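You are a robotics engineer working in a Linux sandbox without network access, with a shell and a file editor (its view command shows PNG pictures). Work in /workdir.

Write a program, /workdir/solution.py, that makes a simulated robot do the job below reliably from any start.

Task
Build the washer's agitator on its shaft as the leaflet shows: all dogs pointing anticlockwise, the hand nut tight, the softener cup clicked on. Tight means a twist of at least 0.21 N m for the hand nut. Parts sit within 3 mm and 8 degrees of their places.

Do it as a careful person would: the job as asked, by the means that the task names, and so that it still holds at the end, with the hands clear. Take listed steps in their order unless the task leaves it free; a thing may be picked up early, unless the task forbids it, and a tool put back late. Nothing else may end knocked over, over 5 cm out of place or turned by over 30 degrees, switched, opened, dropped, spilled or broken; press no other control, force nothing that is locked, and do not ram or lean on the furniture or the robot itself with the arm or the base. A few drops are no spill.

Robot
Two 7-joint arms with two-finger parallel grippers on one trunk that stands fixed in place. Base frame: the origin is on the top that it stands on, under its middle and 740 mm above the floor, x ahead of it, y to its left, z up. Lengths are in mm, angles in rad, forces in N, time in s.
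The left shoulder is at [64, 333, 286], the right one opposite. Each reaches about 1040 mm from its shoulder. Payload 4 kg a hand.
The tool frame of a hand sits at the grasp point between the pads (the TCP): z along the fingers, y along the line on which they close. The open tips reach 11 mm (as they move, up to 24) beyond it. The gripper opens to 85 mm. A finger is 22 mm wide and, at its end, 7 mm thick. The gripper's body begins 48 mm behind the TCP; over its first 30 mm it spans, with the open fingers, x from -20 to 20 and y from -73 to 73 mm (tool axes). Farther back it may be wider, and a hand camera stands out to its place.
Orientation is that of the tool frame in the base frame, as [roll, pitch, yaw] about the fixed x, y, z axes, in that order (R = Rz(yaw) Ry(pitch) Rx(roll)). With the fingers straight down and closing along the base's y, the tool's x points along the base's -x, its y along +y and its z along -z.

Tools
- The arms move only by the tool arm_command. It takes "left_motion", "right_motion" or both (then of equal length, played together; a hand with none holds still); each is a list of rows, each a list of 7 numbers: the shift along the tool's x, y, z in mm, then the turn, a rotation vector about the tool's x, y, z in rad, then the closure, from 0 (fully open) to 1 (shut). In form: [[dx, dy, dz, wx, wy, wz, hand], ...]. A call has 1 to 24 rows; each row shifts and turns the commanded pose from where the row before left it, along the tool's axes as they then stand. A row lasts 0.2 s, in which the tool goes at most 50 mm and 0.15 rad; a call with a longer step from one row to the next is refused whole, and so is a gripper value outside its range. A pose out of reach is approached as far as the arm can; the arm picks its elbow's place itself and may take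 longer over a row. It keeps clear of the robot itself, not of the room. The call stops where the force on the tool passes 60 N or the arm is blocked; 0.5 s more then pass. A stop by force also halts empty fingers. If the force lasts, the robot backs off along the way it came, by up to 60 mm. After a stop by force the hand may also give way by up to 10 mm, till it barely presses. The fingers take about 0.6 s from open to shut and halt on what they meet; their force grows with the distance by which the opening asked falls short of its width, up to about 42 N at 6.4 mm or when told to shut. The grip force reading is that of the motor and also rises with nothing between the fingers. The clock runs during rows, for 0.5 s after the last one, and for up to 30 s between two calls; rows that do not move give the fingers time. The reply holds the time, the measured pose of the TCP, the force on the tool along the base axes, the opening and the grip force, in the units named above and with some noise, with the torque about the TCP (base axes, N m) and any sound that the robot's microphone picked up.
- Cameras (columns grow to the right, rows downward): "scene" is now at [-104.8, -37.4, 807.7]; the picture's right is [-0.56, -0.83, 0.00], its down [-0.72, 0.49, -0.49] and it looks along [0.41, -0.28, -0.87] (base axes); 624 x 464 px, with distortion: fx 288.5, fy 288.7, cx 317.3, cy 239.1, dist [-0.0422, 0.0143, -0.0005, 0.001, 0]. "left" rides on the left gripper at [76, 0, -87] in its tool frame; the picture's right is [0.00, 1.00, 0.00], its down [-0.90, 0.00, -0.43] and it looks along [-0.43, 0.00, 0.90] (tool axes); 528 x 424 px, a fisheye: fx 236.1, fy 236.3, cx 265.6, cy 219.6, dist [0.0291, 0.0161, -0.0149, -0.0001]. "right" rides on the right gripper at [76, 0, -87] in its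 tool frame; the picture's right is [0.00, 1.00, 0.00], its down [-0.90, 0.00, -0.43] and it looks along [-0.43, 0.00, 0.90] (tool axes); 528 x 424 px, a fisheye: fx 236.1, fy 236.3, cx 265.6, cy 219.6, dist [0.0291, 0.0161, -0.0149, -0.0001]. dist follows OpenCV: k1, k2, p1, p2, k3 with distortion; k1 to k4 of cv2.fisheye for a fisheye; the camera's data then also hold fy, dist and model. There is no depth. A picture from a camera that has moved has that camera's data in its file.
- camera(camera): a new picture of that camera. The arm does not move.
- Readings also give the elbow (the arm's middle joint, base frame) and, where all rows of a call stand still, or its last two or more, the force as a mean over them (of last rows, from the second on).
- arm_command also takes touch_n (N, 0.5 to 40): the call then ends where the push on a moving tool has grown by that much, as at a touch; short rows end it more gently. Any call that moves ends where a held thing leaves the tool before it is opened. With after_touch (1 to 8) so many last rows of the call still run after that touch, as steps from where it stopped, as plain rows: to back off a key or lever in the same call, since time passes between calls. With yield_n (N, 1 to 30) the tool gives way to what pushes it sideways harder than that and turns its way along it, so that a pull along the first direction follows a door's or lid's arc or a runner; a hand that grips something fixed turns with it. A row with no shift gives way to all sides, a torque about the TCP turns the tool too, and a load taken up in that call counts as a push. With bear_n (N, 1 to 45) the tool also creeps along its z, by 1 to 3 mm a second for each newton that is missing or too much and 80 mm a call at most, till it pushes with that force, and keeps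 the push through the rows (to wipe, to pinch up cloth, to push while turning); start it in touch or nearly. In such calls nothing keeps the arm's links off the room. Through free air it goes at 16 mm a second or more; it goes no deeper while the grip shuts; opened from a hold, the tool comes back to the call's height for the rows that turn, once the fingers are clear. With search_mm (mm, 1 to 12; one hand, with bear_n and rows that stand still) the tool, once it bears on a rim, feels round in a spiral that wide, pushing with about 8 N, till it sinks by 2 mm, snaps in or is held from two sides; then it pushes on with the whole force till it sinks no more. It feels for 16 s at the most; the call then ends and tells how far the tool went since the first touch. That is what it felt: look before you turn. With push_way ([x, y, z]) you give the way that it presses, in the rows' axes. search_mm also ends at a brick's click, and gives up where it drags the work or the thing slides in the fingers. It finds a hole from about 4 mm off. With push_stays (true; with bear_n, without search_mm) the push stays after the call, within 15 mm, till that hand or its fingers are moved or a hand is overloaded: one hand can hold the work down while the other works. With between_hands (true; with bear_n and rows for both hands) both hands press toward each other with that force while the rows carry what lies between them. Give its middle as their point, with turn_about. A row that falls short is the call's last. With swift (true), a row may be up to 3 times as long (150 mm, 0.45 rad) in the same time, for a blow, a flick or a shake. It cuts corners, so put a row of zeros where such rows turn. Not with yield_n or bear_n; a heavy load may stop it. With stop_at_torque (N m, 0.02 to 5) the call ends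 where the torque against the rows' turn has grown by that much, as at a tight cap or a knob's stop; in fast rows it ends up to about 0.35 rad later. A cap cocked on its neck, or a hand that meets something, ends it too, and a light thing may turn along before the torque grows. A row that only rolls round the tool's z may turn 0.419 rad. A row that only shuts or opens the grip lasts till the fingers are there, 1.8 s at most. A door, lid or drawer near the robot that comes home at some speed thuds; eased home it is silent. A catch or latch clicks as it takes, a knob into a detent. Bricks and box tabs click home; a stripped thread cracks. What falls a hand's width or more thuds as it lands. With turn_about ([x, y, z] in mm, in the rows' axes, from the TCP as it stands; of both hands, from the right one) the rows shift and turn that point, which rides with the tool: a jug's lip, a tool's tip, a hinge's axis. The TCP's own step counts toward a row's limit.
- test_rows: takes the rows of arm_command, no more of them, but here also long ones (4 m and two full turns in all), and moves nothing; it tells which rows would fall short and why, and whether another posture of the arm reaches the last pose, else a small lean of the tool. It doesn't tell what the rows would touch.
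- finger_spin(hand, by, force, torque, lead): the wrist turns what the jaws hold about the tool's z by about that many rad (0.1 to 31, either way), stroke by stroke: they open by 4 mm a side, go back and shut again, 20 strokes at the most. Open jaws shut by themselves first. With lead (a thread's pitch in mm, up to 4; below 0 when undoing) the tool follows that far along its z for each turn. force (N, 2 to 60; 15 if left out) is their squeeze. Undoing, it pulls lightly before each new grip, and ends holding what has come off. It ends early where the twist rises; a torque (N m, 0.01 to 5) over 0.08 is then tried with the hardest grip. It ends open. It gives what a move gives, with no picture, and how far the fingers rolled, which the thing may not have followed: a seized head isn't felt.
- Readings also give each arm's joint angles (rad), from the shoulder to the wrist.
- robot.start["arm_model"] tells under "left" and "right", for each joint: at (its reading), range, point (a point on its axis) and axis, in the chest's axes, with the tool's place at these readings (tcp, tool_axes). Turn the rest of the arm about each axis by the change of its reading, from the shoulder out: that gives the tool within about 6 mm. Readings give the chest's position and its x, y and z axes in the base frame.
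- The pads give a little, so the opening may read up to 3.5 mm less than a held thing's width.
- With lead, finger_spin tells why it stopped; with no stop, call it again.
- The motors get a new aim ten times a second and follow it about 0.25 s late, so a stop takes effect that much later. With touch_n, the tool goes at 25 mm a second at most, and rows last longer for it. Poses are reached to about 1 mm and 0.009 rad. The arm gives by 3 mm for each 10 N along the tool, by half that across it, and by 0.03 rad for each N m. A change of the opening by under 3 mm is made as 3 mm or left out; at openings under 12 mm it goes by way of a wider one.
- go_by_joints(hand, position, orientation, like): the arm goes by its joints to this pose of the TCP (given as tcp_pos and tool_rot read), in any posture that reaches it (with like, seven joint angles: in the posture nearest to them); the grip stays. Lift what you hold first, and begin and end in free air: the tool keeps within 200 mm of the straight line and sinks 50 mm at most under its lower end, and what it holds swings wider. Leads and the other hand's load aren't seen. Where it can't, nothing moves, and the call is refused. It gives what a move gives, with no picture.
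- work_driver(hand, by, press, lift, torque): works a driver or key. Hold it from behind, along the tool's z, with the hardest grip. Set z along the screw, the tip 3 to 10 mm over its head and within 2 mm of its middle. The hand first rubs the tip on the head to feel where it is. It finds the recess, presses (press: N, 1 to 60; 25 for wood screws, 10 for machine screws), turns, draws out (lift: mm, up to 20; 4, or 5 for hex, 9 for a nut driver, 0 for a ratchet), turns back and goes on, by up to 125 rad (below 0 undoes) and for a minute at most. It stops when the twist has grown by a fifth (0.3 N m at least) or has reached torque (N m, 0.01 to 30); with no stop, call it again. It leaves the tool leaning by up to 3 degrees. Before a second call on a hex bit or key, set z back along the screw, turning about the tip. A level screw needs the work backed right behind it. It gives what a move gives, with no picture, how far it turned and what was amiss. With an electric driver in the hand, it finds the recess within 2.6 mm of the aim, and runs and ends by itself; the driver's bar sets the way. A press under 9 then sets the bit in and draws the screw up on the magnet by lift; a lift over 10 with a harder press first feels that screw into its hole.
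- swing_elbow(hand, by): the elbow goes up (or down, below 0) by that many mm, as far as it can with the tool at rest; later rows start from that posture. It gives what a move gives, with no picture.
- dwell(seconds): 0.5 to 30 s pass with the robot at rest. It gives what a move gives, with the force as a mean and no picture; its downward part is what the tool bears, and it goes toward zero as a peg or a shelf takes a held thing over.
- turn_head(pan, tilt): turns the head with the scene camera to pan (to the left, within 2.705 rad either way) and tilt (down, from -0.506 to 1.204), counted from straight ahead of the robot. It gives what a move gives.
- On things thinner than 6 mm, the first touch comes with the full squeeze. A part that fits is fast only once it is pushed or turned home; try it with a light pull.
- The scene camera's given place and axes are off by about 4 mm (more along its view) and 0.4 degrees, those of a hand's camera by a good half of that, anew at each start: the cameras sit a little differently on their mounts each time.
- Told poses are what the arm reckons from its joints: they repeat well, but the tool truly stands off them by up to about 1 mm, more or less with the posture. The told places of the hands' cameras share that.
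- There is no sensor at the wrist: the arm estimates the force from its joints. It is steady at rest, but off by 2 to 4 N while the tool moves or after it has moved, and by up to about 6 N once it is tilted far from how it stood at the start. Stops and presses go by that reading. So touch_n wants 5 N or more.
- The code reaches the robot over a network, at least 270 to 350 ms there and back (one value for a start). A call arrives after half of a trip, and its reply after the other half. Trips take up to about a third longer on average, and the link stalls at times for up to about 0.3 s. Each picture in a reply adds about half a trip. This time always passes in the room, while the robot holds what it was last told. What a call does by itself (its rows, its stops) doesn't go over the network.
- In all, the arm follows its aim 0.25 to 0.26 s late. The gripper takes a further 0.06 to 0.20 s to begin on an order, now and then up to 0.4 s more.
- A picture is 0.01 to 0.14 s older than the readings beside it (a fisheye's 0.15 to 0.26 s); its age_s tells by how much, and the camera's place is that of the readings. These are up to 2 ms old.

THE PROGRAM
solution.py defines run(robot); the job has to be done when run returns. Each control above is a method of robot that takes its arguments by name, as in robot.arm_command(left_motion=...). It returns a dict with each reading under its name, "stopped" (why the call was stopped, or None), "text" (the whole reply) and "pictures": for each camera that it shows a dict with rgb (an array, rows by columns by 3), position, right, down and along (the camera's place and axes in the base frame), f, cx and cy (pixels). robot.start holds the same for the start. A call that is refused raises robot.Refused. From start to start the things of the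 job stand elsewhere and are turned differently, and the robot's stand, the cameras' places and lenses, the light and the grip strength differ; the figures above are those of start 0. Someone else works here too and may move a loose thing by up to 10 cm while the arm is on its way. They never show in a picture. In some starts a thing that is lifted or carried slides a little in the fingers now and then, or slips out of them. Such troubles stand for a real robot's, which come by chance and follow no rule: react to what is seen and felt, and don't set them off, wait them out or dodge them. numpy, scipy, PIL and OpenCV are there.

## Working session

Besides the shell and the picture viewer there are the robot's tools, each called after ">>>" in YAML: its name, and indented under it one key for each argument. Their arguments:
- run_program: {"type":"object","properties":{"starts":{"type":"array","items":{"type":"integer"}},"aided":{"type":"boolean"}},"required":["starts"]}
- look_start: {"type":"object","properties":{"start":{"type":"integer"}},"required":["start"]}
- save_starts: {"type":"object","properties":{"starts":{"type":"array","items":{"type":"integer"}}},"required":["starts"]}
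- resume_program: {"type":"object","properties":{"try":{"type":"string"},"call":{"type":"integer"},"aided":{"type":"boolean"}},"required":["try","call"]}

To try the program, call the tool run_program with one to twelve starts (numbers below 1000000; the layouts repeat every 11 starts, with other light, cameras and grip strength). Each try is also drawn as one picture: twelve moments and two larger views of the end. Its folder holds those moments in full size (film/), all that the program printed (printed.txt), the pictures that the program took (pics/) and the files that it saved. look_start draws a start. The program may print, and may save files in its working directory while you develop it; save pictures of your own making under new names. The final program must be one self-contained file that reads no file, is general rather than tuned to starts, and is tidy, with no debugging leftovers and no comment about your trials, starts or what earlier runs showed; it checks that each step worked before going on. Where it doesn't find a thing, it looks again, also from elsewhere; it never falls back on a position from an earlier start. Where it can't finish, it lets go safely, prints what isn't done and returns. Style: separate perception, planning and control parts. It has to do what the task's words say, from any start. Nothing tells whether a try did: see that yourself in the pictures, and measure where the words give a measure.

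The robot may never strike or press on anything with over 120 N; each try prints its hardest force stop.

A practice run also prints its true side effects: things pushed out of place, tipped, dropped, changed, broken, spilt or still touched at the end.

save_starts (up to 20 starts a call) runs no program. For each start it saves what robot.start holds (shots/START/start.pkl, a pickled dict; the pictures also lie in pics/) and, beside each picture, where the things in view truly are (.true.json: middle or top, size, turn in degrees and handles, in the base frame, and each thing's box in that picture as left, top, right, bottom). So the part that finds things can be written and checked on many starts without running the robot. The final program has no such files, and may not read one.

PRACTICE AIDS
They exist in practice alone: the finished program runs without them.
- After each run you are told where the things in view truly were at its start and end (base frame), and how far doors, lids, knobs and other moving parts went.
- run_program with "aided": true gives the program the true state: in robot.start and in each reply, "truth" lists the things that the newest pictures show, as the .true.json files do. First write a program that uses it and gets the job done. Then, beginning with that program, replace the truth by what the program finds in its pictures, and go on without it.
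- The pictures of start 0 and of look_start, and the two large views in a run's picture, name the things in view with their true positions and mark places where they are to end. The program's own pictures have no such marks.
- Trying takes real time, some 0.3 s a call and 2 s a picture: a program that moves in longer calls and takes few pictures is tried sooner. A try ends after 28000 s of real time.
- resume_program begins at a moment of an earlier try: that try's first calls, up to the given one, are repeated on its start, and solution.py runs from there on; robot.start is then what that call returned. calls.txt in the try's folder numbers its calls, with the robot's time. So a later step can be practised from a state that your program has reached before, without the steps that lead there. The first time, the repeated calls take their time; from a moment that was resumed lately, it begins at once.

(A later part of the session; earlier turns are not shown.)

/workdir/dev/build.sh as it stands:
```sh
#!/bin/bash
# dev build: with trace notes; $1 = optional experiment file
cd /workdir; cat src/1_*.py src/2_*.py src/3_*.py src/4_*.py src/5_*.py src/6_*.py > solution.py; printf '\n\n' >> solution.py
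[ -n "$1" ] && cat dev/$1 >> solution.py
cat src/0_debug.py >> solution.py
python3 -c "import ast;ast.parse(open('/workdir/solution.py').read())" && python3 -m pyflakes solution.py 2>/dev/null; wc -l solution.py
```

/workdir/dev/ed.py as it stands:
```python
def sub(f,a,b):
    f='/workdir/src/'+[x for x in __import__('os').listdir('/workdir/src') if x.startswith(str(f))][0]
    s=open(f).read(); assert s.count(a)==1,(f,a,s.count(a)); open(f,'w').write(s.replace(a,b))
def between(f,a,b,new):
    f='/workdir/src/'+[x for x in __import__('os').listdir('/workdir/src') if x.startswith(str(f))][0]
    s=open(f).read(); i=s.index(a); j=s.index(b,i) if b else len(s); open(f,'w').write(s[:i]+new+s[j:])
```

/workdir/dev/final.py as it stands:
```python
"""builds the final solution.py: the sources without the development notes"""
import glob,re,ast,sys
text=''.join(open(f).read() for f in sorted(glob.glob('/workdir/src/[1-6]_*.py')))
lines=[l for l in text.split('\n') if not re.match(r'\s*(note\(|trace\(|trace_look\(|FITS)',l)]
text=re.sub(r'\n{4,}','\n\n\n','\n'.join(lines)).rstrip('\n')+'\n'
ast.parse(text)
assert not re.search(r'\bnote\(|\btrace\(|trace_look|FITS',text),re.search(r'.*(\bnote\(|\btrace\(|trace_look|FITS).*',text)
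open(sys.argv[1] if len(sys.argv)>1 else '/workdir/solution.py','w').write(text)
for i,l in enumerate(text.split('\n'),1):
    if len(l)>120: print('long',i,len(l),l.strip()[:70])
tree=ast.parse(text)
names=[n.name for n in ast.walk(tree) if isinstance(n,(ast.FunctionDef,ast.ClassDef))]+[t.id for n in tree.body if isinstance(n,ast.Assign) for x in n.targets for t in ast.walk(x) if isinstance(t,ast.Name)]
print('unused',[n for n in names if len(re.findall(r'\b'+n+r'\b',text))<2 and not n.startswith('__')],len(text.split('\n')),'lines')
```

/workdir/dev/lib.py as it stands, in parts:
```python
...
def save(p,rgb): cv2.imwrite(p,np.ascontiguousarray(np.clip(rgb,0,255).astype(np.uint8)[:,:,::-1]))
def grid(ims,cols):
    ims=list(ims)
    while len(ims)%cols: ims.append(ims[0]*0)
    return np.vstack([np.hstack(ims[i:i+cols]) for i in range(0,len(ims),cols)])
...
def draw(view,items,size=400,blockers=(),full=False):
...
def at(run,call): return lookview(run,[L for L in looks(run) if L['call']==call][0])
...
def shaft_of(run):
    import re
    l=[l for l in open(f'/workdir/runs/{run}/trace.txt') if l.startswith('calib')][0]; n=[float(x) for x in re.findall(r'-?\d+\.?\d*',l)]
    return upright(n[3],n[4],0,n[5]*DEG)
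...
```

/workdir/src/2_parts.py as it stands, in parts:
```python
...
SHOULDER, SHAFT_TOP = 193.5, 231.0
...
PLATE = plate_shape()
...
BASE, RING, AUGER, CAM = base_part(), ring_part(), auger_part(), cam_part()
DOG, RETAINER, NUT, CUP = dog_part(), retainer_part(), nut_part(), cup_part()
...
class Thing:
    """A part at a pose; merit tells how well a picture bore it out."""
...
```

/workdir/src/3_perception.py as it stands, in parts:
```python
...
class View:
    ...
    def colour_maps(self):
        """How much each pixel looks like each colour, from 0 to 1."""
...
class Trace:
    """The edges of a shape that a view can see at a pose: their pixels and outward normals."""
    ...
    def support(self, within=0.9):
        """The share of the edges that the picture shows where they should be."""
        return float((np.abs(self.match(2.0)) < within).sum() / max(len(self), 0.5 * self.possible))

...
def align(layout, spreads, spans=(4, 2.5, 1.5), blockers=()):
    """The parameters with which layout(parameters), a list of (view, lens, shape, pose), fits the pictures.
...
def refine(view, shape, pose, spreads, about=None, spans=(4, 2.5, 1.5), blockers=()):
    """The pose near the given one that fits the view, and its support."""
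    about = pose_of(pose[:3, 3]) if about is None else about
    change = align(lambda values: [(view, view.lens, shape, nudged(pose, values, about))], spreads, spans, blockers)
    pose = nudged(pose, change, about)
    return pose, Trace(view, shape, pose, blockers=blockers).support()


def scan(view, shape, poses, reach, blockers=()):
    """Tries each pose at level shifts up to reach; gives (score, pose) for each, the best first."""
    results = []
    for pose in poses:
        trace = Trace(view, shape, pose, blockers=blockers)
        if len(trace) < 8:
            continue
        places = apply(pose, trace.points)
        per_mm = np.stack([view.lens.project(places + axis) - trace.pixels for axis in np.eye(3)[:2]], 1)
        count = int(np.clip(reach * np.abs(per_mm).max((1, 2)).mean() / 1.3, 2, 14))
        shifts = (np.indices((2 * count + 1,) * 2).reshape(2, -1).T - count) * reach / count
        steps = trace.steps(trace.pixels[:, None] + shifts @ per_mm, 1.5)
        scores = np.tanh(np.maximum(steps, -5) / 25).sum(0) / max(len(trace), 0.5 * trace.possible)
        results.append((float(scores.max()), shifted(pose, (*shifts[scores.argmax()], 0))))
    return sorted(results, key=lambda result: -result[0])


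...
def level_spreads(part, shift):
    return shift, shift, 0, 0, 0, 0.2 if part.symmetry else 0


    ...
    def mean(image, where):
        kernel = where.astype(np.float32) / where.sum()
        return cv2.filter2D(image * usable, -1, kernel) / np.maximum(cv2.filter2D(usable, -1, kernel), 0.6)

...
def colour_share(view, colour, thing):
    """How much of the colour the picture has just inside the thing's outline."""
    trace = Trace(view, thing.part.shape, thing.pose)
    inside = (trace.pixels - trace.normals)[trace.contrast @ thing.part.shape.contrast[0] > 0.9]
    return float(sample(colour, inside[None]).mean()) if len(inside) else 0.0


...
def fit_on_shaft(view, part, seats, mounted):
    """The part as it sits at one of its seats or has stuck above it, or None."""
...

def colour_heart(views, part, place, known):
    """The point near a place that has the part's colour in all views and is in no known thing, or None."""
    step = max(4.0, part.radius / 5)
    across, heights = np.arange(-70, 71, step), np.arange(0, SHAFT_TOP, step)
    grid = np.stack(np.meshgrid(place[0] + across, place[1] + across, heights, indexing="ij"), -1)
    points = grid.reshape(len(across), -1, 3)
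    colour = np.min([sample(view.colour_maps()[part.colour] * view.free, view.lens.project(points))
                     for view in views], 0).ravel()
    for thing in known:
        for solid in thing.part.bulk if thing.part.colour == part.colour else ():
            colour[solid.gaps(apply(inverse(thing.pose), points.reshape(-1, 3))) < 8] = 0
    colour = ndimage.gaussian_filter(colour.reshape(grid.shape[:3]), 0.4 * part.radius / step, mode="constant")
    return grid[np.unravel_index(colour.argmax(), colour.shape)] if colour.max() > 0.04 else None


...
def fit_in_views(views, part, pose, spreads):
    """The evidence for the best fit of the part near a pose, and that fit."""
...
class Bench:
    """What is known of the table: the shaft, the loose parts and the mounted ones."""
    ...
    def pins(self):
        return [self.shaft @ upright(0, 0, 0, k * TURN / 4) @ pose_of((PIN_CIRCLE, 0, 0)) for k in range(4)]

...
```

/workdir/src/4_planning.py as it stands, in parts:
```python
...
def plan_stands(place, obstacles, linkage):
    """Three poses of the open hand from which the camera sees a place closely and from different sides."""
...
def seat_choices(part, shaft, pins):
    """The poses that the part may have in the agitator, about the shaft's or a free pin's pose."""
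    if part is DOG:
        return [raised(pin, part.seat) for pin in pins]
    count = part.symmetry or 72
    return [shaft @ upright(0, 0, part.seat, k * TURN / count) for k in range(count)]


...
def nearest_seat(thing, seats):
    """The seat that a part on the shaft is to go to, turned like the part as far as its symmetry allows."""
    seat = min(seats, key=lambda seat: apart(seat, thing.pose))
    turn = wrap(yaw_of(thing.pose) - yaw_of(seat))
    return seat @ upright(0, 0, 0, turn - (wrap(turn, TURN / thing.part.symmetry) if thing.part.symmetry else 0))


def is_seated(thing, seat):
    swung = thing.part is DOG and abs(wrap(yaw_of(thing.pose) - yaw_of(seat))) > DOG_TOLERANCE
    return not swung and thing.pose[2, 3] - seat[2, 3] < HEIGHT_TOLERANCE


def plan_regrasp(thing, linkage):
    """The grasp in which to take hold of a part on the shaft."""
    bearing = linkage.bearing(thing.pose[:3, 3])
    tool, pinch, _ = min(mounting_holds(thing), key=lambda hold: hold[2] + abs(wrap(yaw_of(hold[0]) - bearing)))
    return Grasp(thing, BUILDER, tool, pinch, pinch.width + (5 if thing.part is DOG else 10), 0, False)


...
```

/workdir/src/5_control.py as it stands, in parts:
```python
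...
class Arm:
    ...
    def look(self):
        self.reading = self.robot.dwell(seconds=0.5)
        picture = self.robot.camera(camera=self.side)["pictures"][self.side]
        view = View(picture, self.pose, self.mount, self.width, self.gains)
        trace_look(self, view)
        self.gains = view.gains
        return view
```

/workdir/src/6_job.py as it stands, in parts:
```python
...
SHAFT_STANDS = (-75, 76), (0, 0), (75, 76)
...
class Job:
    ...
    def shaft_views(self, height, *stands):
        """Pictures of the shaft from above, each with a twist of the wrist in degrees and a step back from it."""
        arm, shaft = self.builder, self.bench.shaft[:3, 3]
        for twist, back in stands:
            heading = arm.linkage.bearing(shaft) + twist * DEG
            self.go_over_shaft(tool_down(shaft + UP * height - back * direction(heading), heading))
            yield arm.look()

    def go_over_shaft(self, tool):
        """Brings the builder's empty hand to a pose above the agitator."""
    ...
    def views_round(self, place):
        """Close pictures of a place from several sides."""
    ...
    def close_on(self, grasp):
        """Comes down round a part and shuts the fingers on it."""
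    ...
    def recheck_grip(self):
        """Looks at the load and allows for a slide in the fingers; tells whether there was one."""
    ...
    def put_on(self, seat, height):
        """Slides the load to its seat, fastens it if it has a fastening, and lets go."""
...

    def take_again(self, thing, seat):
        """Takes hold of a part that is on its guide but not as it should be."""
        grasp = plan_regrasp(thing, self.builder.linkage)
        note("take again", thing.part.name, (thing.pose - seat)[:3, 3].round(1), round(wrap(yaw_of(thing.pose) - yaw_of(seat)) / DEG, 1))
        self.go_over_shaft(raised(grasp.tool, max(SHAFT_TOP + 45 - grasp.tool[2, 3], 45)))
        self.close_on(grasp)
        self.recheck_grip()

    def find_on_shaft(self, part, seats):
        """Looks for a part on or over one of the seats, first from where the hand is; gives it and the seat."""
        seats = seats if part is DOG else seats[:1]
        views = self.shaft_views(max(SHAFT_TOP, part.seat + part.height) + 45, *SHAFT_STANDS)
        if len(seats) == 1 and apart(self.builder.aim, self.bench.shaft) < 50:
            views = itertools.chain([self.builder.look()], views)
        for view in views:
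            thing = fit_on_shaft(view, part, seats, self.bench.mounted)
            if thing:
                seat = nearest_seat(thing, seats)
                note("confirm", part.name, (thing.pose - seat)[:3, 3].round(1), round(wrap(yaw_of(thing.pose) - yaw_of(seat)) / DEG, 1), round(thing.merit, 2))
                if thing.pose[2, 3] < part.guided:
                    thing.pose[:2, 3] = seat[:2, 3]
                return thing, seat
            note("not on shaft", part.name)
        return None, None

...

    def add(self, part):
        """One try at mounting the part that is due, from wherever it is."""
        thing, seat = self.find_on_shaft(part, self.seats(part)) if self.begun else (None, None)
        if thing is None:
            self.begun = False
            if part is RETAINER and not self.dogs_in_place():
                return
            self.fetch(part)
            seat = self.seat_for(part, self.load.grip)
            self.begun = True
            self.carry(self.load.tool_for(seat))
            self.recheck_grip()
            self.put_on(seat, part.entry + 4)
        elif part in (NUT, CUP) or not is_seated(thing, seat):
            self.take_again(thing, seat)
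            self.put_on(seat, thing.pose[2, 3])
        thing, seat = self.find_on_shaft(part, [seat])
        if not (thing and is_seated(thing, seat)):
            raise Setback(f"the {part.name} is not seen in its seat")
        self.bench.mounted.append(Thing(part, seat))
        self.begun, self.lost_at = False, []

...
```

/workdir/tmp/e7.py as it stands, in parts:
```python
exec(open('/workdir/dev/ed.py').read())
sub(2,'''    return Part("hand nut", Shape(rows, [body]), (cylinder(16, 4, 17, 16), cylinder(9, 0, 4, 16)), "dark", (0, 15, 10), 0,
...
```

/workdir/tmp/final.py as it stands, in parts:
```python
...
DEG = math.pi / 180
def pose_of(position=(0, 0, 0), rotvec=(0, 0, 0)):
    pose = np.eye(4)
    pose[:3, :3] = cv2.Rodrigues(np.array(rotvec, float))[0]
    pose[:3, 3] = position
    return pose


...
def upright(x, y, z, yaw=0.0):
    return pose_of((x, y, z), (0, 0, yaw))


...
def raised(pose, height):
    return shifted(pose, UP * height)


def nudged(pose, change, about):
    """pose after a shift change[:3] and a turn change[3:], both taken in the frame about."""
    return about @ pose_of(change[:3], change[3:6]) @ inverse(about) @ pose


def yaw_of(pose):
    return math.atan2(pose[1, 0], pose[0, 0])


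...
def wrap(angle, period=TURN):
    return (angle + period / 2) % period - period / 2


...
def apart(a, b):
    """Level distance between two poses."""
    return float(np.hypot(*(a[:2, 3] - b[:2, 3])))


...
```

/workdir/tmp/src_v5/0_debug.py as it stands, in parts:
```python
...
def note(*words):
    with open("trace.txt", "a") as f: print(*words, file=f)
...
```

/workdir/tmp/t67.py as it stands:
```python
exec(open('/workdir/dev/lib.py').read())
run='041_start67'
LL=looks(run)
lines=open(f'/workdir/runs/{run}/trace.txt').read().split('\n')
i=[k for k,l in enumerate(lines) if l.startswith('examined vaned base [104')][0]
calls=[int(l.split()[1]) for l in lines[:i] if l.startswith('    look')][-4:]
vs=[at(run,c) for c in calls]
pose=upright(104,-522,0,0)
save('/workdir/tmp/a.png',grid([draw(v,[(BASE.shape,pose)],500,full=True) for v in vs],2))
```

View /workdir/tmp/a.png

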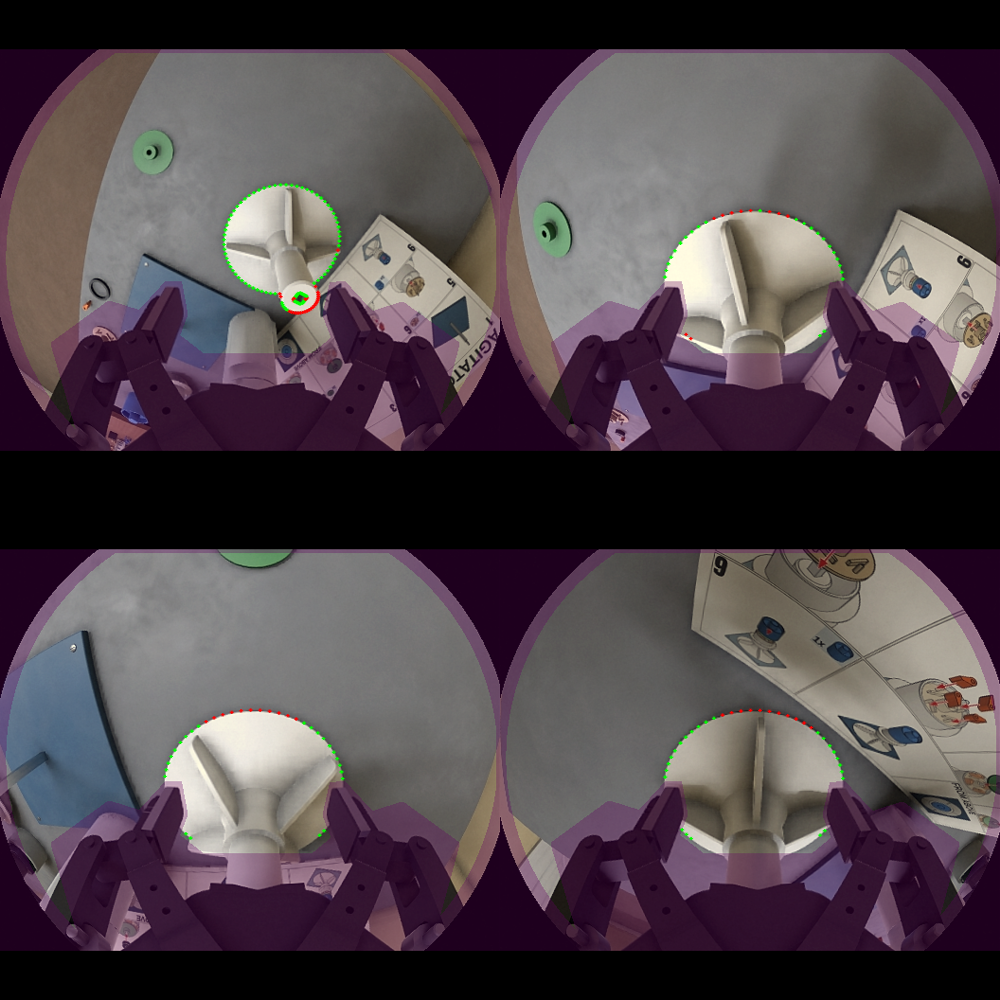

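```bash
cd /workdir; cat >> tmp/t67.py <<'E'
vs=vs[1:]
place=np.array([104,-522,82.])
print(colour_heart(vs,BASE,place,[]))
for yaw in (0,20,40,60):
    e,f=fit_in_views(vs,BASE,upright(104,-522,0,yaw*DEG),(3,3,.3,0,0,.2)); print(e,f.merit,f.middle,[ (len(t),t.possible) for t in [Trace(v,BASE.shape,f.pose) for v in vs]])
E
python3 tmp/t67.py; grep -n -A3 'dog check\|confirm dog\|take again' runs/041_start78/trace.txt | grep -v '^--' | sed -n 1,5p; grep -n 'look\|dog check\|confirm dog\|take again\|SETB' runs/041_start78/trace.txt | sed -n 60,140p | cut -c1-110
```

```text
[ 119.64565729 -570.58858568   21.41141432]
53.037560264047755 0.4827586206896552 [ 104.15924782 -521.66297685   82.61148388] [(35, 116), (35, 116), (35, 116)]
52.929521767213615 0.4827586206896552 [ 104.14752292 -521.65934602   82.60443739] [(35, 116), (35, 116), (35, 116)]
52.929183750279094 0.4827586206896552 [ 104.14707534 -521.65862806   82.60427403] [(35, 117), (35, 116), (35, 116)]
52.25216978522312 0.47863247863247865 [ 104.14752319 -521.65939031   82.60419321] [(35, 116), (36, 117), (35, 117)]
176:confirm dog [0.1 0.4 0.5] -1.5 0.94
177-approach dog right [384.5 167.   34.5] 70 0 13 0.2 True
178-    172 r 319.4 [200.3, -281.4, 320.2] [-3.14, -0.004, -0.037] F [-0.4, 0.1, -0.6] w 17.9 0.1 q [0.7, -0.4, 0.2, 2.1, 0.1, 1.4, -0.6] 
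179-    173 r 320.9 [291.8, -249.5, 320.0] [3.14, 0.004, -0.037] F [-1.2, -0.2, -0.7] w 17.9 0.1 q [0.7, -0.2, 0.3, 2.0, 0.0, 1.3, -0.4] 
210:confirm dog [-0.1  1.1  1.3] 0.4 1.0
322:dog check (array([-0. ,  0.6,  5.9]), 1.5, 0.92) 0
326:    look 308
327:confirm dog [-1.1  0.4 11.1] 1.0 0.85
328:take again dog [-1.1  0.4 11.1] 1.0
341:SETBACK the fingers did not close on the dog
345:    look 325
346:    look 327
347:confirm dog [1.  0.3 0.3] 1.5 1.0
348:    look 329
349:confirm dog [1.  0.3 0.3] 1.5 1.0
356:    look 337
357:dog check (array([1.2, 1. , 4.6]), 0.1, 0.86) -90
358:dog check (array([0.1, 0.4, 0.4]), 2.2, 1.0) 90
359:dog check (array([ 0.4,  0.3, -0. ]), 2.0, 0.95) -180
360:dog check (array([-0.2,  0.6,  8.1]), 1.1, 0.92) 0
364:    look 342
365:confirm dog [1.2 1.  4.7] -0.2 0.83
366:take again dog [0.  0.  4.7] -0.2
377:    look 354
384:    look 360
385:confirm dog [ 0.3 -0.1 -0.1] -1.3 0.88
389:    look 365
390:dog check (array([ 0.4, -0.3,  3. ]), 4.7, 1.0) 90
391:dog check (array([ 0.6, -0.1, -0.1]), 2.1, 0.91) -180
392:dog check (array([0.4, 0.5, 6.2]), 0.9, 0.89) 0
393:dog check (array([1. , 0.4, 3.7]), -2.5, 0.83) -90
397:    look 370
398:confirm dog [-0.2  0.5  8.8] 0.7 0.85
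399:take again dog [-0.2  0.5  8.8] 0.7
412:SETBACK the fingers did not close on the dog
416:    look 387
417:    look 389
418:confirm dog [1.  0.1 0.3] 2.9 0.98
419:    look 391
420:confirm dog [1.  0.2 0.3] 2.7 0.98
427:    look 399
428:dog check (array([0. , 0.3, 0.4]), 5.4, 1.0) 90
429:dog check (array([1.3, 0.1, 4.9]), 1.8, 0.94) -180
430:dog check (array([0.6, 0.9, 5.8]), -2.1, 0.82) -90
431:dog check (array([-0.6,  0.6,  8.7]), 0.6, 0.85) 0
435:    look 404
436:confirm dog [1.3 0.1 4.7] 1.9 0.97
437:take again dog [0.  0.  4.7] 1.9
450:    look 418
460:    look 427
461:confirm dog [-0.3  0.1 -0.3] 0.2 1.0
468:    look 435
469:dog check (array([0.1, 0.7, 0.5]), 4.9, 1.0) 90
470:dog check (array([0.5, 0.3, 0.8]), -2.2, 0.91) -90
471:dog check (array([-0.3,  0.9,  5.4]), 1.6, 1.0) 0
472:dog check (array([-0.3,  0.4,  0. ]), 0.6, 0.97) -180
476:    look 440
477:confirm dog [-0.3  0.9  5.6] 1.3 0.92
478:take again dog [0.  0.  5.6] 1.3
491:SETBACK the fingers did not close on the dog
495:    look 457
496:    look 459
497:confirm dog [-0.1  0.2  0.4] -0.0 1.0
498:    look 461
499:confirm dog [0.  0.2 0.2] 0.9 1.0
506:    look 469
507:dog check (array([0.2, 1.1, 0.7]), 4.7, 1.0) 90
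508:dog check (array([-0. ,  1. ,  5.2]), -2.7, 0.86) -90
509:dog check (array([-0.4,  1. ,  0.7]), -0.7, 0.97) -180
510:dog check (array([-0.7,  0.6,  5.4]), -1.2, 0.91) 0
514:    look 474
515:confirm dog [-0.   0.1  0.6] -2.5 0.85
519:    look 479
520:confirm dog [-0.   0.2  0.8] -2.5 0.83
524:    look 484
525:dog check (array([0.1, 0.5, 3.5]), 4.4, 0.97) 90
526:dog check (array([0.7, 1.1, 6. ]), -1.2, 0.95) -180
527:dog check (array([-1.3,  0.6,  8.3]), -1.6, 0.82) 0
528:dog check (array([-0. ,  1.1,  5.2]), -3.6, 0.8) -90
532:    look 489
533:confirm dog [0.2 1.1 0.7] 4.7 1.0
537:    look 494
538:confirm dog [0.1 0.5 3.2] 4.4 1.0
542:    look 499
543:dog check (array([0.6, 1.2, 5.9]), -0.9, 0.92) -180
544:dog check (array([-1.3,  0.6,  8.3]), -1.4, 0.89) 0
```

```bash
cd /workdir; cat > tmp/t78.py <<'E'
exec(open('/workdir/dev/lib.py').read())
run='041_start78'
sh=shaft_of(run)
b=Bench(); b.shaft=sh
seats=seat_choices(DOG,sh,b.pins())
ims=[]
for c in (337,308,325,365):
    v=at(run,c)
    ims.append(draw(v,[(DOG.face,s) for s in seats],600))
    print(c,v.tool[:3,3].round(),[round(Trace(v,DOG.face,s).support(),2) for s in seats])
save('/workdir/tmp/a.png',grid(ims,2))
E
python3 tmp/t78.py; sed -n 326,342p runs/041_start78/trace.txt | cut -c1-140
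```

```text
337 [ 147. -197.  276.] [0.18, 0.95, 0.52, 0.42]
308 [ 147. -196.  276.] [0.36, 0.94, 0.88, 0.52]
325 [ 230. -250.  280.] [0.45, 0.89, 1.0, 0.76]
365 [ 147. -197.  276.] [0.23, 0.62, 0.36, 0.33]
    look 308
confirm dog [-1.1  0.4 11.1] 1.0 0.85
take again dog [-1.1  0.4 11.1] 1.0
    309 r 546.3 [146.6, -196.2, 275.9] [3.14, 0.003, -0.789] F [-0.4, 0.5, 1.8] w 17.9 0.1 q [0.9, -0.3, -0.0, 2.2, -0.0, 1.3, -1.7] 
    310 r 547.3 [146.5, -196.6, 320.2] [-3.14, 0.006, -0.787] F [1.3, 1.9, -0.2] w 17.9 0.0 q [0.9, -0.4, -0.0, 2.1, -0.0, 1.4, -1.7] 
    311 r 548.7 [193.4, -124.1, 320.3] [3.138, 0.004, -0.789] F [-0.7, 0.2, 0.5] w 17.9 0.1 q [0.9, -0.1, -0.0, 1.9, -0.0, 1.3, -1.8] 
    312 r 558.1 [282.1, -225.5, 320.5] [-3.142, 0.002, 1.587] F [1.0, 2.8, -0.1] w 17.9 0.0 q [0.5, -0.1, 0.0, 1.9, 0.0, 1.3, 1.1] go_by_joi
    313 r 559.3 [229.9, -250.6, 319.7] [3.138, 0.0, 1.585] F [0.9, 1.3, 0.4] w 17.9 0.1 q [0.4, -0.3, -0.0, 2.1, 0.0, 1.4, 1.2] 
    314 r 560.4 [229.8, -249.6, 276.2] [-3.138, 0.004, 1.586] F [-0.4, 0.7, 1.6] w 17.9 0.0 q [0.4, -0.3, -0.0, 2.2, -0.0, 1.2, 1.2] 
    315 r 561.6 [229.8, -249.6, 276.5] [-3.142, 0.002, 1.586] F [-0.2, 1.0, 1.2] w 17.9 0.1 q [0.4, -0.3, -0.0, 2.2, -0.0, 1.2, 1.2] 
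    316 r 562.6 [229.9, -249.5, 276.5] [-3.142, 0.002, 1.586] F [-0.2, 0.8, 1.2] w 17.9 0.0 q [0.4, -0.3, -0.0, 2.2, -0.0, 1.2, 1.2] 
    317 r 563.6 [229.9, -249.5, 276.5] [-3.142, 0.002, 1.586] F [-0.3, 0.7, 1.2] w 17.9 0.0 q [0.4, -0.3, -0.0, 2.2, -0.0, 1.2, 1.2] 
    318 r 565.5 [229.7, -249.7, 249.1] [-3.14, 0.002, 1.586] F [-0.5, 2.7, 1.4] w 17.9 0.0 q [0.4, -0.2, -0.0, 2.2, -0.0, 1.1, 1.2] {'touch_
    319 r 567.4 [230.4, -249.5, 228.5] [-3.142, 0.002, 1.586] F [-0.8, 1.2, 2.1] w 17.9 0.1 q [0.4, -0.2, -0.0, 2.3, -0.0, 1.0, 1.2] {'touch
    320 r 569.0 [230.3, -249.6, 228.4] [-3.142, 0.002, 1.586] F [-0.8, 1.2, 2.3] w 0.0 18.6 q [0.4, -0.2, -0.0, 2.3, -0.0, 1.0, 1.2] 
SETBACK the fingers did not close on the dog
    321 r 570.5 [230.3, -249.6, 228.4] [-3.142, 0.002, 1.586] F [-0.7, 1.3, 2.3] w 9.9 0.1 q [0.4, -0.2, -0.0, 2.3, -0.0, 1.0, 1.2] 
```

View /workdir/tmp/a.png

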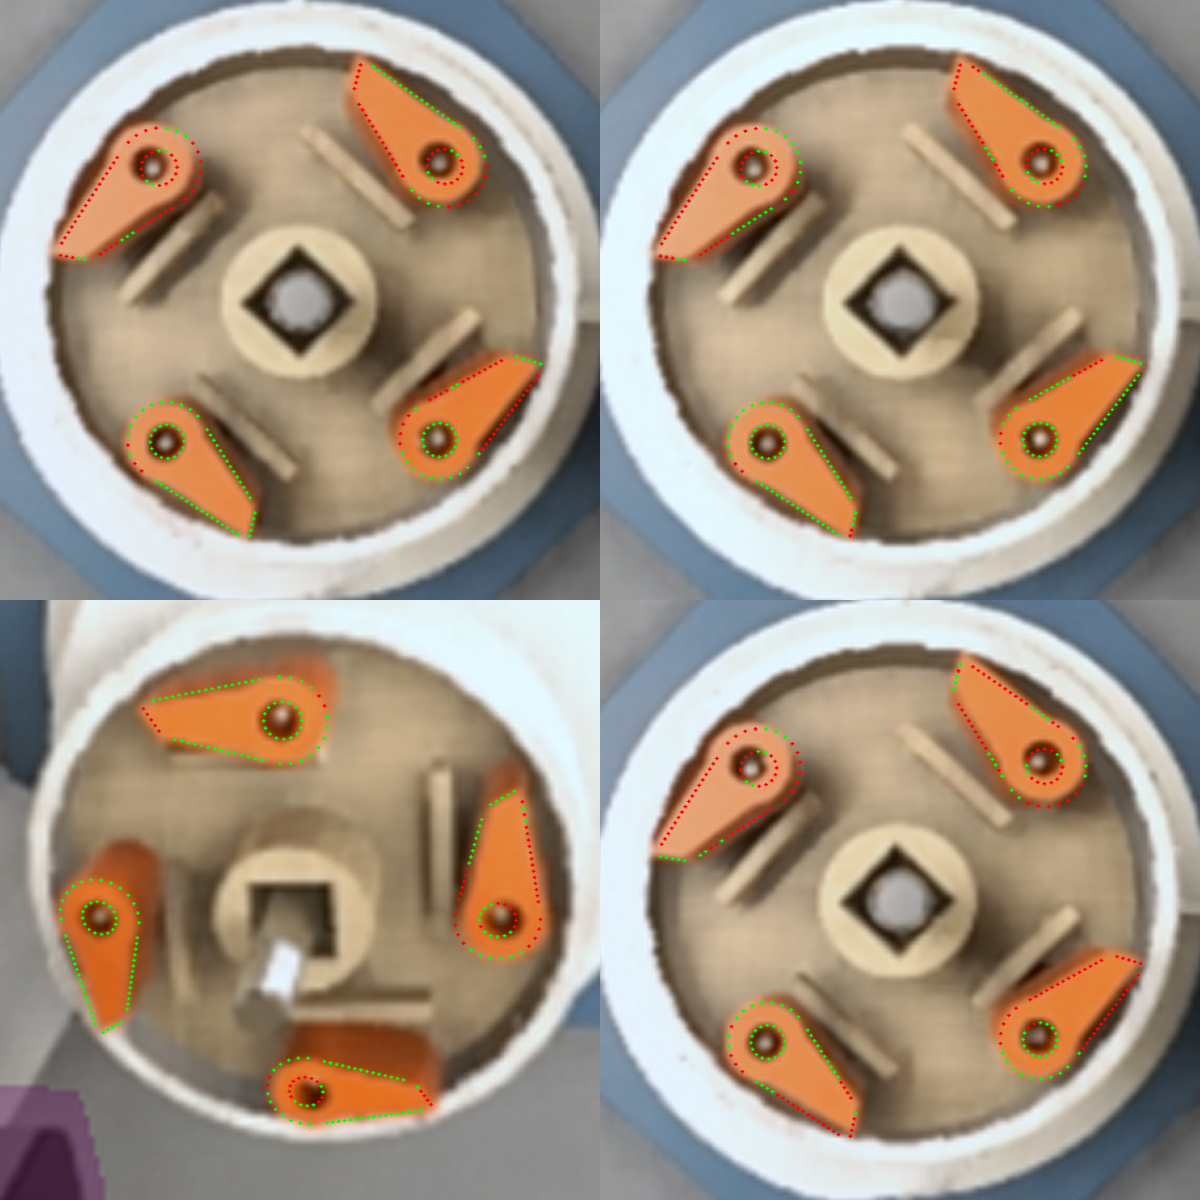

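```bash
cd /workdir; cp -r src tmp/src_v6; grep -n 'refine(\|fit_in_views(\|fit_on_shaft(\|plan_stands(\|views_round(' src/* dev/*.py | cut -c1-170; cat dev/ed.py
```

```text
src/3_perception.py:192:def refine(view, shape, pose, spreads, about=None, spans=(4, 2.5, 1.5), blockers=()):
src/3_perception.py:228:    things = [Thing(part, *refine(view, part.shape, pose, level_spreads(part, 5), spans=(3, 2, 1.5)))
src/3_perception.py:293:            results.append(refine(view, PLATE, pose, (8, 8, 0, 0, 0, 0.05), spans=(6, 4, 2)))
src/3_perception.py:318:    fits = [Thing(part, *refine(view, part.shape, thing.pose, level_spreads(part, 3)))]
src/3_perception.py:329:    fits = [refine(view, part.shape, raised(held, -drop), spreads, spans=(3, 2, 1.5)) for drop in range(0, 13, 3)]
src/3_perception.py:338:def fit_on_shaft(view, part, seats, mounted):
src/3_perception.py:347:    fits = [Thing(part, *refine(view, shape, pose, spreads, spans=(3, 2, 1.5), blockers=blockers))
src/3_perception.py:401:def fit_in_views(views, part, pose, spreads):
src/3_perception.py:418:        evidence, leaning = fit_in_views(views, part, pose, (3, 3, 3, 0.2, 0.2, 0.2))
src/3_perception.py:422:        evidence, flat = fit_in_views(views, part, flat.pose, (3, 3, 0.3, 0, 0, 0.2))
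src/3_perception.py:505:        fit = fit_in_views([view], thing.part, thing.pose, (3, 3, 0, 0, 0, 0.2))[1]
src/4_planning.py:203:def plan_stands(place, obstacles, linkage):
src/6_job.py:162:                views = list(self.views_round(place))
src/6_job.py:171:    def views_round(self, place):
src/6_job.py:175:        for tool in plan_stands(place, self.obstacles(), arm.linkage):
src/6_job.py:441:            thing = fit_on_shaft(view, part, seats, self.bench.mounted)
src/6_job.py:459:                fits[dog] = fit_on_shaft(view, DOG, [nearest_seat(dog, seats)], others)
dev/e1.py:39:def fit_in_views(views, part, pose, spreads):
dev/e1.py:56:        evidence, thing = fit_in_views(views, part, pose, (3, 3, 3, 0.2, 0.2, 0.2))
dev/e1.py:58:        fits.append(fit_in_views(views, part, laid_flat(thing), (3, 3, 0, 0, 0, 0.2)))
dev/e2.py:53:between(6,"    def search(self, parts","    def views_round(",'''    def look_from(self, lookout):
dev/e2.py:84:                views = list(self.views_round(place))
dev/e3.py:29:        evidence, leaning = fit_in_views(views, part, pose, (3, 3, 3, 0.2, 0.2, 0.2))
dev/e3.py:31:        fits.append(fit_in_views(views, part, flat.pose, (3, 3, 0, 0, 0, 0.2)))
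dev/e3.py:45:between(4,"@dataclass(eq=False)\nclass Grasp:","def plan_stands(",'''@dataclass(eq=False)
dev/t10.py:7:        q,su=refine(v,CAM.shape,p@upright(0,0,0,dy*DEG),(2,2,0,0,0,.2)); print(q[:3,3].round(2),round(yaw_of(q)/DEG,2),round(su,2))
dev/t20.py:13:            t=fit_on_shaft(w,part,[seat],mounted); S[part.name,tag].append((t.merit,(t.pose-seat)[2,3],colour_share(w,w.colour_maps()[part.colour],t)))
dev/t25.py:17:                t=fit_on_shaft(v,p,[seat],[]); r+=[wrap(yaw_of(t.pose)-q[0]['yaw']*DEG)/DEG,t.pose[2,3]-183,t.merit] if t else [np.nan]*3
dev/t29.py:11:    t0=time.time(); g=next(plan_grasps(t,obs,LK,lambda g:True),None); S=[s[:3,3].round().tolist() for s in plan_stands(t.middle,obs,LK['right'])]
dev/t8.py:13:    val=[refine(v,SHAFT,sh,(2,2,0,0,0,0))[0][:2,3]-sh[:2,3] for v in vs[1::2]]
def sub(f,a,b):
    f='/workdir/src/'+[x for x in __import__('os').listdir('/workdir/src') if x.startswith(str(f))][0]
    s=open(f).read(); assert s.count(a)==1,(f,a,s.count(a)); open(f,'w').write(s.replace(a,b))
def between(f,a,b,new):
    f='/workdir/src/'+[x for x in __import__('os').listdir('/workdir/src') if x.startswith(str(f))][0]
    s=open(f).read(); i=s.index(a); j=s.index(b,i) if b else len(s); open(f,'w').write(s[:i]+new+s[j:])
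```

```bash
cd /workdir; cat > tmp/e.py <<'E'
exec(open('/workdir/dev/ed.py').read())
between(3,"def refine(view,","def scan(",'''def refine(views, shape, pose, spreads, spans=(3, 2, 1.5), blockers=()):
    """The pose near the given one that fits the views, and its mean support."""
    about = pose_of(pose[:3, 3])
    change = align(lambda values: [(view, view.lens, shape, nudged(pose, values, about)) for view in views],
                   spreads, spans, blockers)
    pose = nudged(pose, change, about)
    return pose, float(np.mean([Trace(view, shape, pose, blockers=blockers).support() for view in views]))


''')
sub(3,"refine(view, part.shape, pose, level_spreads(part, 5), spans=(3, 2, 1.5))","refine([view], part.shape, pose, level_spreads(part, 5))")
sub(3,"refine(view, PLATE,","refine([view], PLATE,")
sub(3,"refine(view, part.shape, thing.pose, level_spreads(part, 3))","refine([view], part.shape, thing.pose, level_spreads(part, 3), spans=(4, 2.5, 1.5))")
sub(3,"refine(view, part.shape, raised(held, -drop), spreads, spans=(3, 2, 1.5))","refine([view], part.shape, raised(held, -drop), spreads)")
between(3,"def fit_on_shaft(","def colour_heart(",'''def fit_on_shaft(views, part, seats, mounted):
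    """The part as it sits at one of its seats or has stuck above it, or None."""
    blockers = [(solid, thing.pose) for thing in mounted if thing.part is not AUGER
                for solid in thing.part.shape.solids]
    turns = np.arange(-45, 45, 10) * DEG if part.symmetry else [0]
    poses = [seat @ upright(0, 0, height, turn) for seat in seats for turn in turns
             for height in np.arange(0, part.entry - part.seat + 3, 3.0)]
    spreads = 0.7, 0.7, 2, 0, 0, 0.1 if part.symmetry else 0
    shape = part.face or part.shape
    guesses = [*seats, *(pose for view in views for _, pose in scan(view, shape, poses, 1.0, blockers)[:3])]
    fits = [Thing(part, *refine(views, shape, pose, spreads, blockers=blockers)) for pose in guesses]
    colour = views[-1].colour_maps()[part.colour]
    fits = [fit for fit in fits if fit.merit > 0.55 and colour_share(views[-1], colour, fit) > 0.12]
    return max(fits, key=lambda fit: fit.merit - 0.002 * fit.pose[2, 3], default=None)


''')
sub(4,'''def plan_stands(place, obstacles, linkage):
    """Three poses of the open hand from which the camera sees a place closely and from different sides."""
    stands = []
    for height, back in ((120, -30), (120, 70), (120, -80), (200, -30), (200, 100), (280, 0), (280, 150)):
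''','''def plan_stands(part, place, obstacles, linkage):
    """Three poses of the open hand from which the camera sees a part at a place closely and from different sides."""
    stands = []
    choices = (120, -30), (120, 70), (120, -80), (200, -30), (200, 100), (280, 0), (280, 150), (320, 60)
    for height, back in [choice for choice in choices if choice[0] > part.height + 90]:
''')
sub(6,"list(self.views_round(place))","list(self.views_round(part, place))")
sub(6,'''def views_round(self, place):
        """Close pictures of a place from several sides."""''','''def views_round(self, part, place):
        """Close pictures from several sides of a place where the part may lie."""''')
sub(6,"plan_stands(place, self","plan_stands(part, place, self")
between(6,"    def find_on_shaft(","    def add(",'''    def inspect(self, views, part, seats, others):
        """A part on the shaft and its seat. One view hardly tells a height, so more are used till it is seen seated."""
        useful, thing, seat = [], None, None
        for view in views:
            fit = fit_on_shaft(useful + [view], part, seats, others)
            note("confirm", part.name, len(useful) + 1, fit and ((fit.pose - (s := nearest_seat(fit, seats)))[:3, 3].round(1), round(wrap(yaw_of(fit.pose) - yaw_of(s)) / DEG, 1), round(fit.merit, 2), round(yaw_of(s) / DEG)))
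            if fit:
                useful, thing, seat = useful + [view], fit, nearest_seat(fit, seats)
                if is_seated(thing, seat):
                    break
        if thing and thing.pose[2, 3] < part.guided:
            thing.pose[:2, 3] = seat[:2, 3]
        return thing, seat

    def find_on_shaft(self, part, seats):
        """Looks for a part on or over one of the seats, first from where the hand is; gives it and the seat."""
        seats = seats if part is DOG else seats[:1]
        views = self.shaft_views(max(SHAFT_TOP, part.seat + part.height) + 45, *SHAFT_STANDS)
        if len(seats) == 1 and apart(self.builder.aim, self.bench.shaft) < 50:
            views = itertools.chain([self.builder.look()], views)
        return self.inspect(views, part, seats, self.bench.mounted)

    def dogs_in_place(self):
        """Looks at the mounted dogs again; the first that has swung or gone is set right or is due once more."""
        dogs = [thing for thing in self.bench.mounted if thing.part is DOG]
        for dog, views in zip(dogs, itertools.tee(self.shaft_views(SHAFT_TOP + 45, *SHAFT_STANDS), len(dogs))):
            others = [thing for thing in self.bench.mounted if thing is not dog]
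            thing, seat = self.inspect(views, DOG, [dog.pose], others)
            if not (thing and is_seated(thing, seat)):
                self.bench.mounted, self.begun = others, True
                if thing:
                    self.mount_again(thing, seat)
                return False
        return True

''')
between(6,"    def take_again(","    def inspect(",'''    def mount_again(self, thing, seat):
        """Takes hold of a part that is on its guide but not as it should be, and brings it to its seat."""
        grasp = plan_regrasp(thing, self.builder.linkage)
        note("take again", thing.part.name, (thing.pose - seat)[:3, 3].round(1), round(wrap(yaw_of(thing.pose) - yaw_of(seat)) / DEG, 1))
        self.go_over_shaft(raised(grasp.tool, max(SHAFT_TOP + 45 - grasp.tool[2, 3], 45)))
        self.close_on(grasp)
        self.recheck_grip()
        self.put_on(seat, thing.pose[2, 3])

''')
sub(6,'''            self.take_again(thing, seat)
            self.put_on(seat, thing.pose[2, 3])
''','''            self.mount_again(thing, seat)
''')
E
python3 tmp/e.py; cat > tmp/t78.py <<'E'
exec(open('/workdir/dev/lib.py').read())
run='041_start78'
sh=shaft_of(run)
b=Bench(); b.shaft=sh
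seats=seat_choices(DOG,sh,b.pins())
for cs in ((337,),(337,325),(308,325),(365,360),(469,474),(484,489),(469,474,479)):
    vs=[at(run,c) for c in cs]
    print(cs,[v.tool[:3,3].round().tolist() for v in vs])
    for s in seats:
        t0=time.time(); f=fit_on_shaft(vs,DOG,[s],[Thing(CAM,raised(sh,177))]+[Thing(DOG,o) for o in seats if o is not s])
        print('   ',f and ((f.pose-s)[:3,3].round(1),round(wrap(yaw_of(f.pose)-yaw_of(s))/DEG,1),round(f.merit,2)),round(time.time()-t0,1))
E
python3 tmp/t78.py
```

```text
(337,) [[147.0, -197.0, 276.0]]
    (array([-0.2,  0.6,  8.1]), 1.1, 0.92) 0.1
    (array([0.1, 0.4, 0.4]), 2.2, 1.0) 0.1
    (array([1. , 0.4, 2.8]), 1.8, 0.94) 0.1
    (array([1.2, 1. , 4.6]), 0.1, 0.86) 0.1
(337, 325) [[147.0, -197.0, 276.0], [230.0, -250.0, 280.0]]
    (array([1. , 0.8, 2.1]), 1.8, 0.92) 0.1
    (array([0. , 0.3, 0.9]), 2.0, 0.95) 0.2
    (array([0.3, 0.4, 0.6]), 2.1, 0.92) 0.1
    (array([1.1, 0.2, 1. ]), 0.6, 0.89) 0.1
(308, 325) [[147.0, -196.0, 276.0], [230.0, -250.0, 280.0]]
    (array([0.9, 0.5, 0.9]), 1.2, 0.86) 0.1
    (array([-0.2,  0.2,  0.5]), 2.4, 0.95) 0.1
    (array([0.3, 0.5, 1.1]), 1.7, 1.0) 0.1
    (array([0.9, 0.3, 1.3]), 0.3, 0.89) 0.1
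(365, 360) [[147.0, -197.0, 276.0], [200.0, -281.0, 276.0]]
    (array([1.4, 0.6, 1.3]), 1.3, 0.77) 0.1
    (array([0.4, 0.3, 0.7]), 5.8, 0.98) 0.1
    (array([ 0.7, -0.1,  0.2]), 2.1, 0.61) 0.1
    (array([ 1. , -0.1,  1.4]), -1.4, 0.85) 0.1
(469, 474) [[146.0, -197.0, 276.0], [146.0, -197.0, 276.0]]
    (array([-0.2,  0.7,  2.5]), -1.5, 0.89) 0.1
    (array([0.2, 1. , 1.1]), 4.7, 1.0) 0.1
    (array([-0.4,  1.1,  0.9]), -0.7, 0.99) 0.1
    (array([-0.1,  0.9,  4.5]), -2.9, 0.86) 0.2
(484, 489) [[146.0, -197.0, 276.0], [146.0, -197.0, 276.0]]
    (array([-1.2,  0.6,  7.5]), -1.6, 0.86) 0.2
    (array([0.1, 0.9, 1.4]), 4.7, 0.98) 0.2
    (array([0.5, 1.1, 5.4]), -0.8, 0.97) 0.1
    (array([-0.1,  0.9,  4.7]), -3.2, 0.83) 0.1
(469, 474, 479) [[146.0, -197.0, 276.0], [146.0, -197.0, 276.0], [146.0, -197.0, 276.0]]
    (array([-1.1,  0.6,  6.9]), -1.7, 0.9) 0.2
    (array([0.2, 0.9, 1.4]), 4.7, 1.0) 0.2
    (array([-0.1,  1.2,  2.6]), -0.7, 0.98) 0.2
    (array([-0. ,  0.4,  1.7]), -3.0, 0.85) 0.2
```

```bash
cd /workdir; dev/build.sh; python3 dev/final.py tmp/final.py
```

```text
2036 solution.py
unused ['run'] 1982 lines
```

>>> run_program:
  starts: [67,78]

```text
start 67: the program ran to its end; ended at 829 s after 370 calls; force stops 0; side effects: none; picture: runs/042_start67/film.png
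truly, at the start (base frame, mm): vaned base middle [187.0, -560.0, 83.0], turned 75.0 degrees; thrust ring middle [404.0, -223.0, 4.0], turned 0.0 degrees; spiral auger middle [136.0, 12.0, 47.0], turned 93.0 degrees; drive cam middle [366.0, -56.0, 12.0], turned -138.0 degrees; agitator dog middle [388.0, 173.0, 9.0], turned -22.0 degrees; agitator dog middle [234.0, -29.0, 9.0], turned 180.0 degrees; agitator dog middle [318.0, 114.0, 9.0], turned -21.0 degrees; agitator dog middle [430.0, -154.0, 9.0], turned 163.0 degrees; dog retainer middle [379.0, -556.0, 8.0], turned 21.0 degrees; hand nut middle [379.0, 95.0, 9.0], turned -67.0 degrees; softener cup middle [201.0, 236.0, 48.0], turned -74.0 degrees
truly, at the end (base frame, mm): vaned base middle [200.0, -250.0, 95.0], turned -180.0 degrees; thrust ring middle [200.0, -250.0, 93.0], turned 15.0 degrees; spiral auger middle [200.0, -250.0, 144.0], turned 48.0 degrees; drive cam middle [201.0, -250.0, 189.0], turned 180.0 degrees; agitator dog middle [232.0, -243.0, 192.0], turned 0.0 degrees; agitator dog middle [193.0, -219.0, 192.0], turned 90.0 degrees; agitator dog middle [208.0, -281.0, 192.0], turned -86.0 degrees; agitator dog middle [169.0, -257.0, 192.0], turned -179.0 degrees; dog retainer middle [200.0, -250.0, 209.0], turned 81.0 degrees; hand nut middle [200.0, -250.0, 226.0], turned -130.0 degrees; softener cup middle [200.0, -250.0, 232.0], turned -119.0 degrees
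The agitator is built.
calls 370

start 78: the program ran to its end; ended at 880 s after 411 calls; force stops 0; side effects: none; picture: runs/042_start78/film.png
truly, at the start (base frame, mm): vaned base middle [187.0, -560.0, 83.0], turned 75.0 degrees; thrust ring middle [404.0, -223.0, 4.0], turned 0.0 degrees; spiral auger middle [136.0, 12.0, 47.0], turned 93.0 degrees; drive cam middle [366.0, -56.0, 12.0], turned -138.0 degrees; agitator dog middle [388.0, 173.0, 9.0], turned -22.0 degrees; agitator dog middle [234.0, -29.0, 9.0], turned 180.0 degrees; agitator dog middle [318.0, 114.0, 9.0], turned -21.0 degrees; agitator dog middle [430.0, -154.0, 9.0], turned 163.0 degrees; dog retainer middle [380.0, -556.0, 8.0], turned 21.0 degrees; hand nut middle [379.0, 95.0, 9.0], turned -67.0 degrees; softener cup middle [201.0, 236.0, 48.0], turned -74.0 degrees
truly, at the end (base frame, mm): vaned base middle [200.0, -250.0, 95.0], turned 180.0 degrees; thrust ring middle [200.0, -250.0, 93.0], turned 15.0 degrees; spiral auger middle [201.0, -250.0, 144.0], turned 49.0 degrees; drive cam middle [201.0, -250.0, 189.0], turned 180.0 degrees; agitator dog middle [232.0, -243.0, 192.0], turned -1.0 degrees; agitator dog middle [194.0, -219.0, 192.0], turned 90.0 degrees; agitator dog middle [207.0, -282.0, 192.0], turned -91.0 degrees; agitator dog middle [169.0, -257.0, 192.0], turned -179.0 degrees; dog retainer middle [201.0, -250.0, 209.0], turned 78.0 degrees; hand nut middle [200.0, -250.0, 226.0], turned -114.0 degrees; softener cup middle [201.0, -250.0, 232.0], turned -119.0 degrees
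The agitator is built.
calls 411
```

```bash
cd /workdir; for s in 67 78; do grep -v '^    ' runs/042_start$s/trace.txt | grep 'SETB\|exam\|confirm\|take again\|not there\|recheck (' | cut -c1-160; echo; done
```

```text
confirm vaned base 1 (array([-0.1,  0.2, -0.4]), 0.4, 0.83, 180)
confirm thrust ring 1 (array([-0.2,  0.2, -0.4]), 0.0, 0.95, 15)
confirm auger 1 (array([ 1.1, -0. , -0.1]), 0.0, 0.98, -45)
confirm drive cam 1 (array([-0.2, -0.1,  0.4]), 0.3, 0.86, 0)
confirm dog 1 (array([-0.4,  0.8, -0.6]), 2.9, 0.98, -90)
confirm dog 1 (array([-0.4,  0.2, -0.8]), 0.4, 1.0, 0)
confirm dog 1 (array([-0.1, -0.2, -0.2]), 0.6, 1.0, 90)
confirm dog 1 (array([ 0.6,  0.1, -0.8]), 2.0, 1.0, 180)
confirm dog 1 (array([ 0.2, -0.3, -0.5]), 4.4, 1.0, -90)
confirm dog 1 (array([ 0.4, -0. , -0.1]), -0.5, 0.97, 0)
confirm dog 1 (array([ 0.5,  0.5, -0.7]), 0.7, 1.0, 90)
confirm dog 1 (array([ 0.2,  0.4, -1. ]), 1.2, 1.0, 180)
confirm retainer 1 (array([-0.8,  0.1, -0. ]), 0.0, 0.73, 60)
confirm hand nut 1 (array([ 0.2,  0.6, -0.5]), 0.0, 0.88, -30)
confirm softener cup 1 (array([0.2, 0.2, 0.3]), 0.0, 0.83, -45)

confirm vaned base 1 (array([ 0.3, -0.3,  1.1]), 0.2, 0.83, 180)
confirm thrust ring 1 (array([-0. , -0.5, -0.1]), 0.0, 0.95, 15)
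confirm auger 1 (array([ 1.2, -0.3,  0.8]), 0.0, 0.88, -45)
confirm drive cam 1 (array([0.6, 0.6, 2.4]), 0.5, 0.86, 0)
confirm dog 1 (array([0.1, 0.3, 0.2]), -0.1, 0.95, -90)
confirm dog 1 (array([-0.4,  0.4, -0.1]), 0.3, 1.0, 0)
confirm dog 1 (array([0., 0., 0.]), 0.3, 1.0, 90)
confirm dog 1 (array([ 0.3, -0.1,  0.2]), 1.8, 1.0, 180)
confirm dog 1 (array([-0. ,  0.2,  0.9]), -1.5, 0.82, -90)
confirm dog 1 (array([0.2, 0.3, 1.4]), -2.0, 0.85, 0)
confirm dog 1 (array([0.9, 0.7, 0.1]), 1.0, 1.0, 90)
confirm dog 1 (array([0.7, 0.8, 2.4]), 1.6, 0.88, 180)
confirm retainer 1 (array([-0. ,  0.3,  0.7]), 0.0, 0.66, 60)
confirm hand nut 1 (array([ 0.6,  0.5, -0.1]), 0.0, 0.87, -30)
confirm softener cup 1 (array([ 0.6, -0.3,  1. ]), 0.0, 0.77, -45)
```

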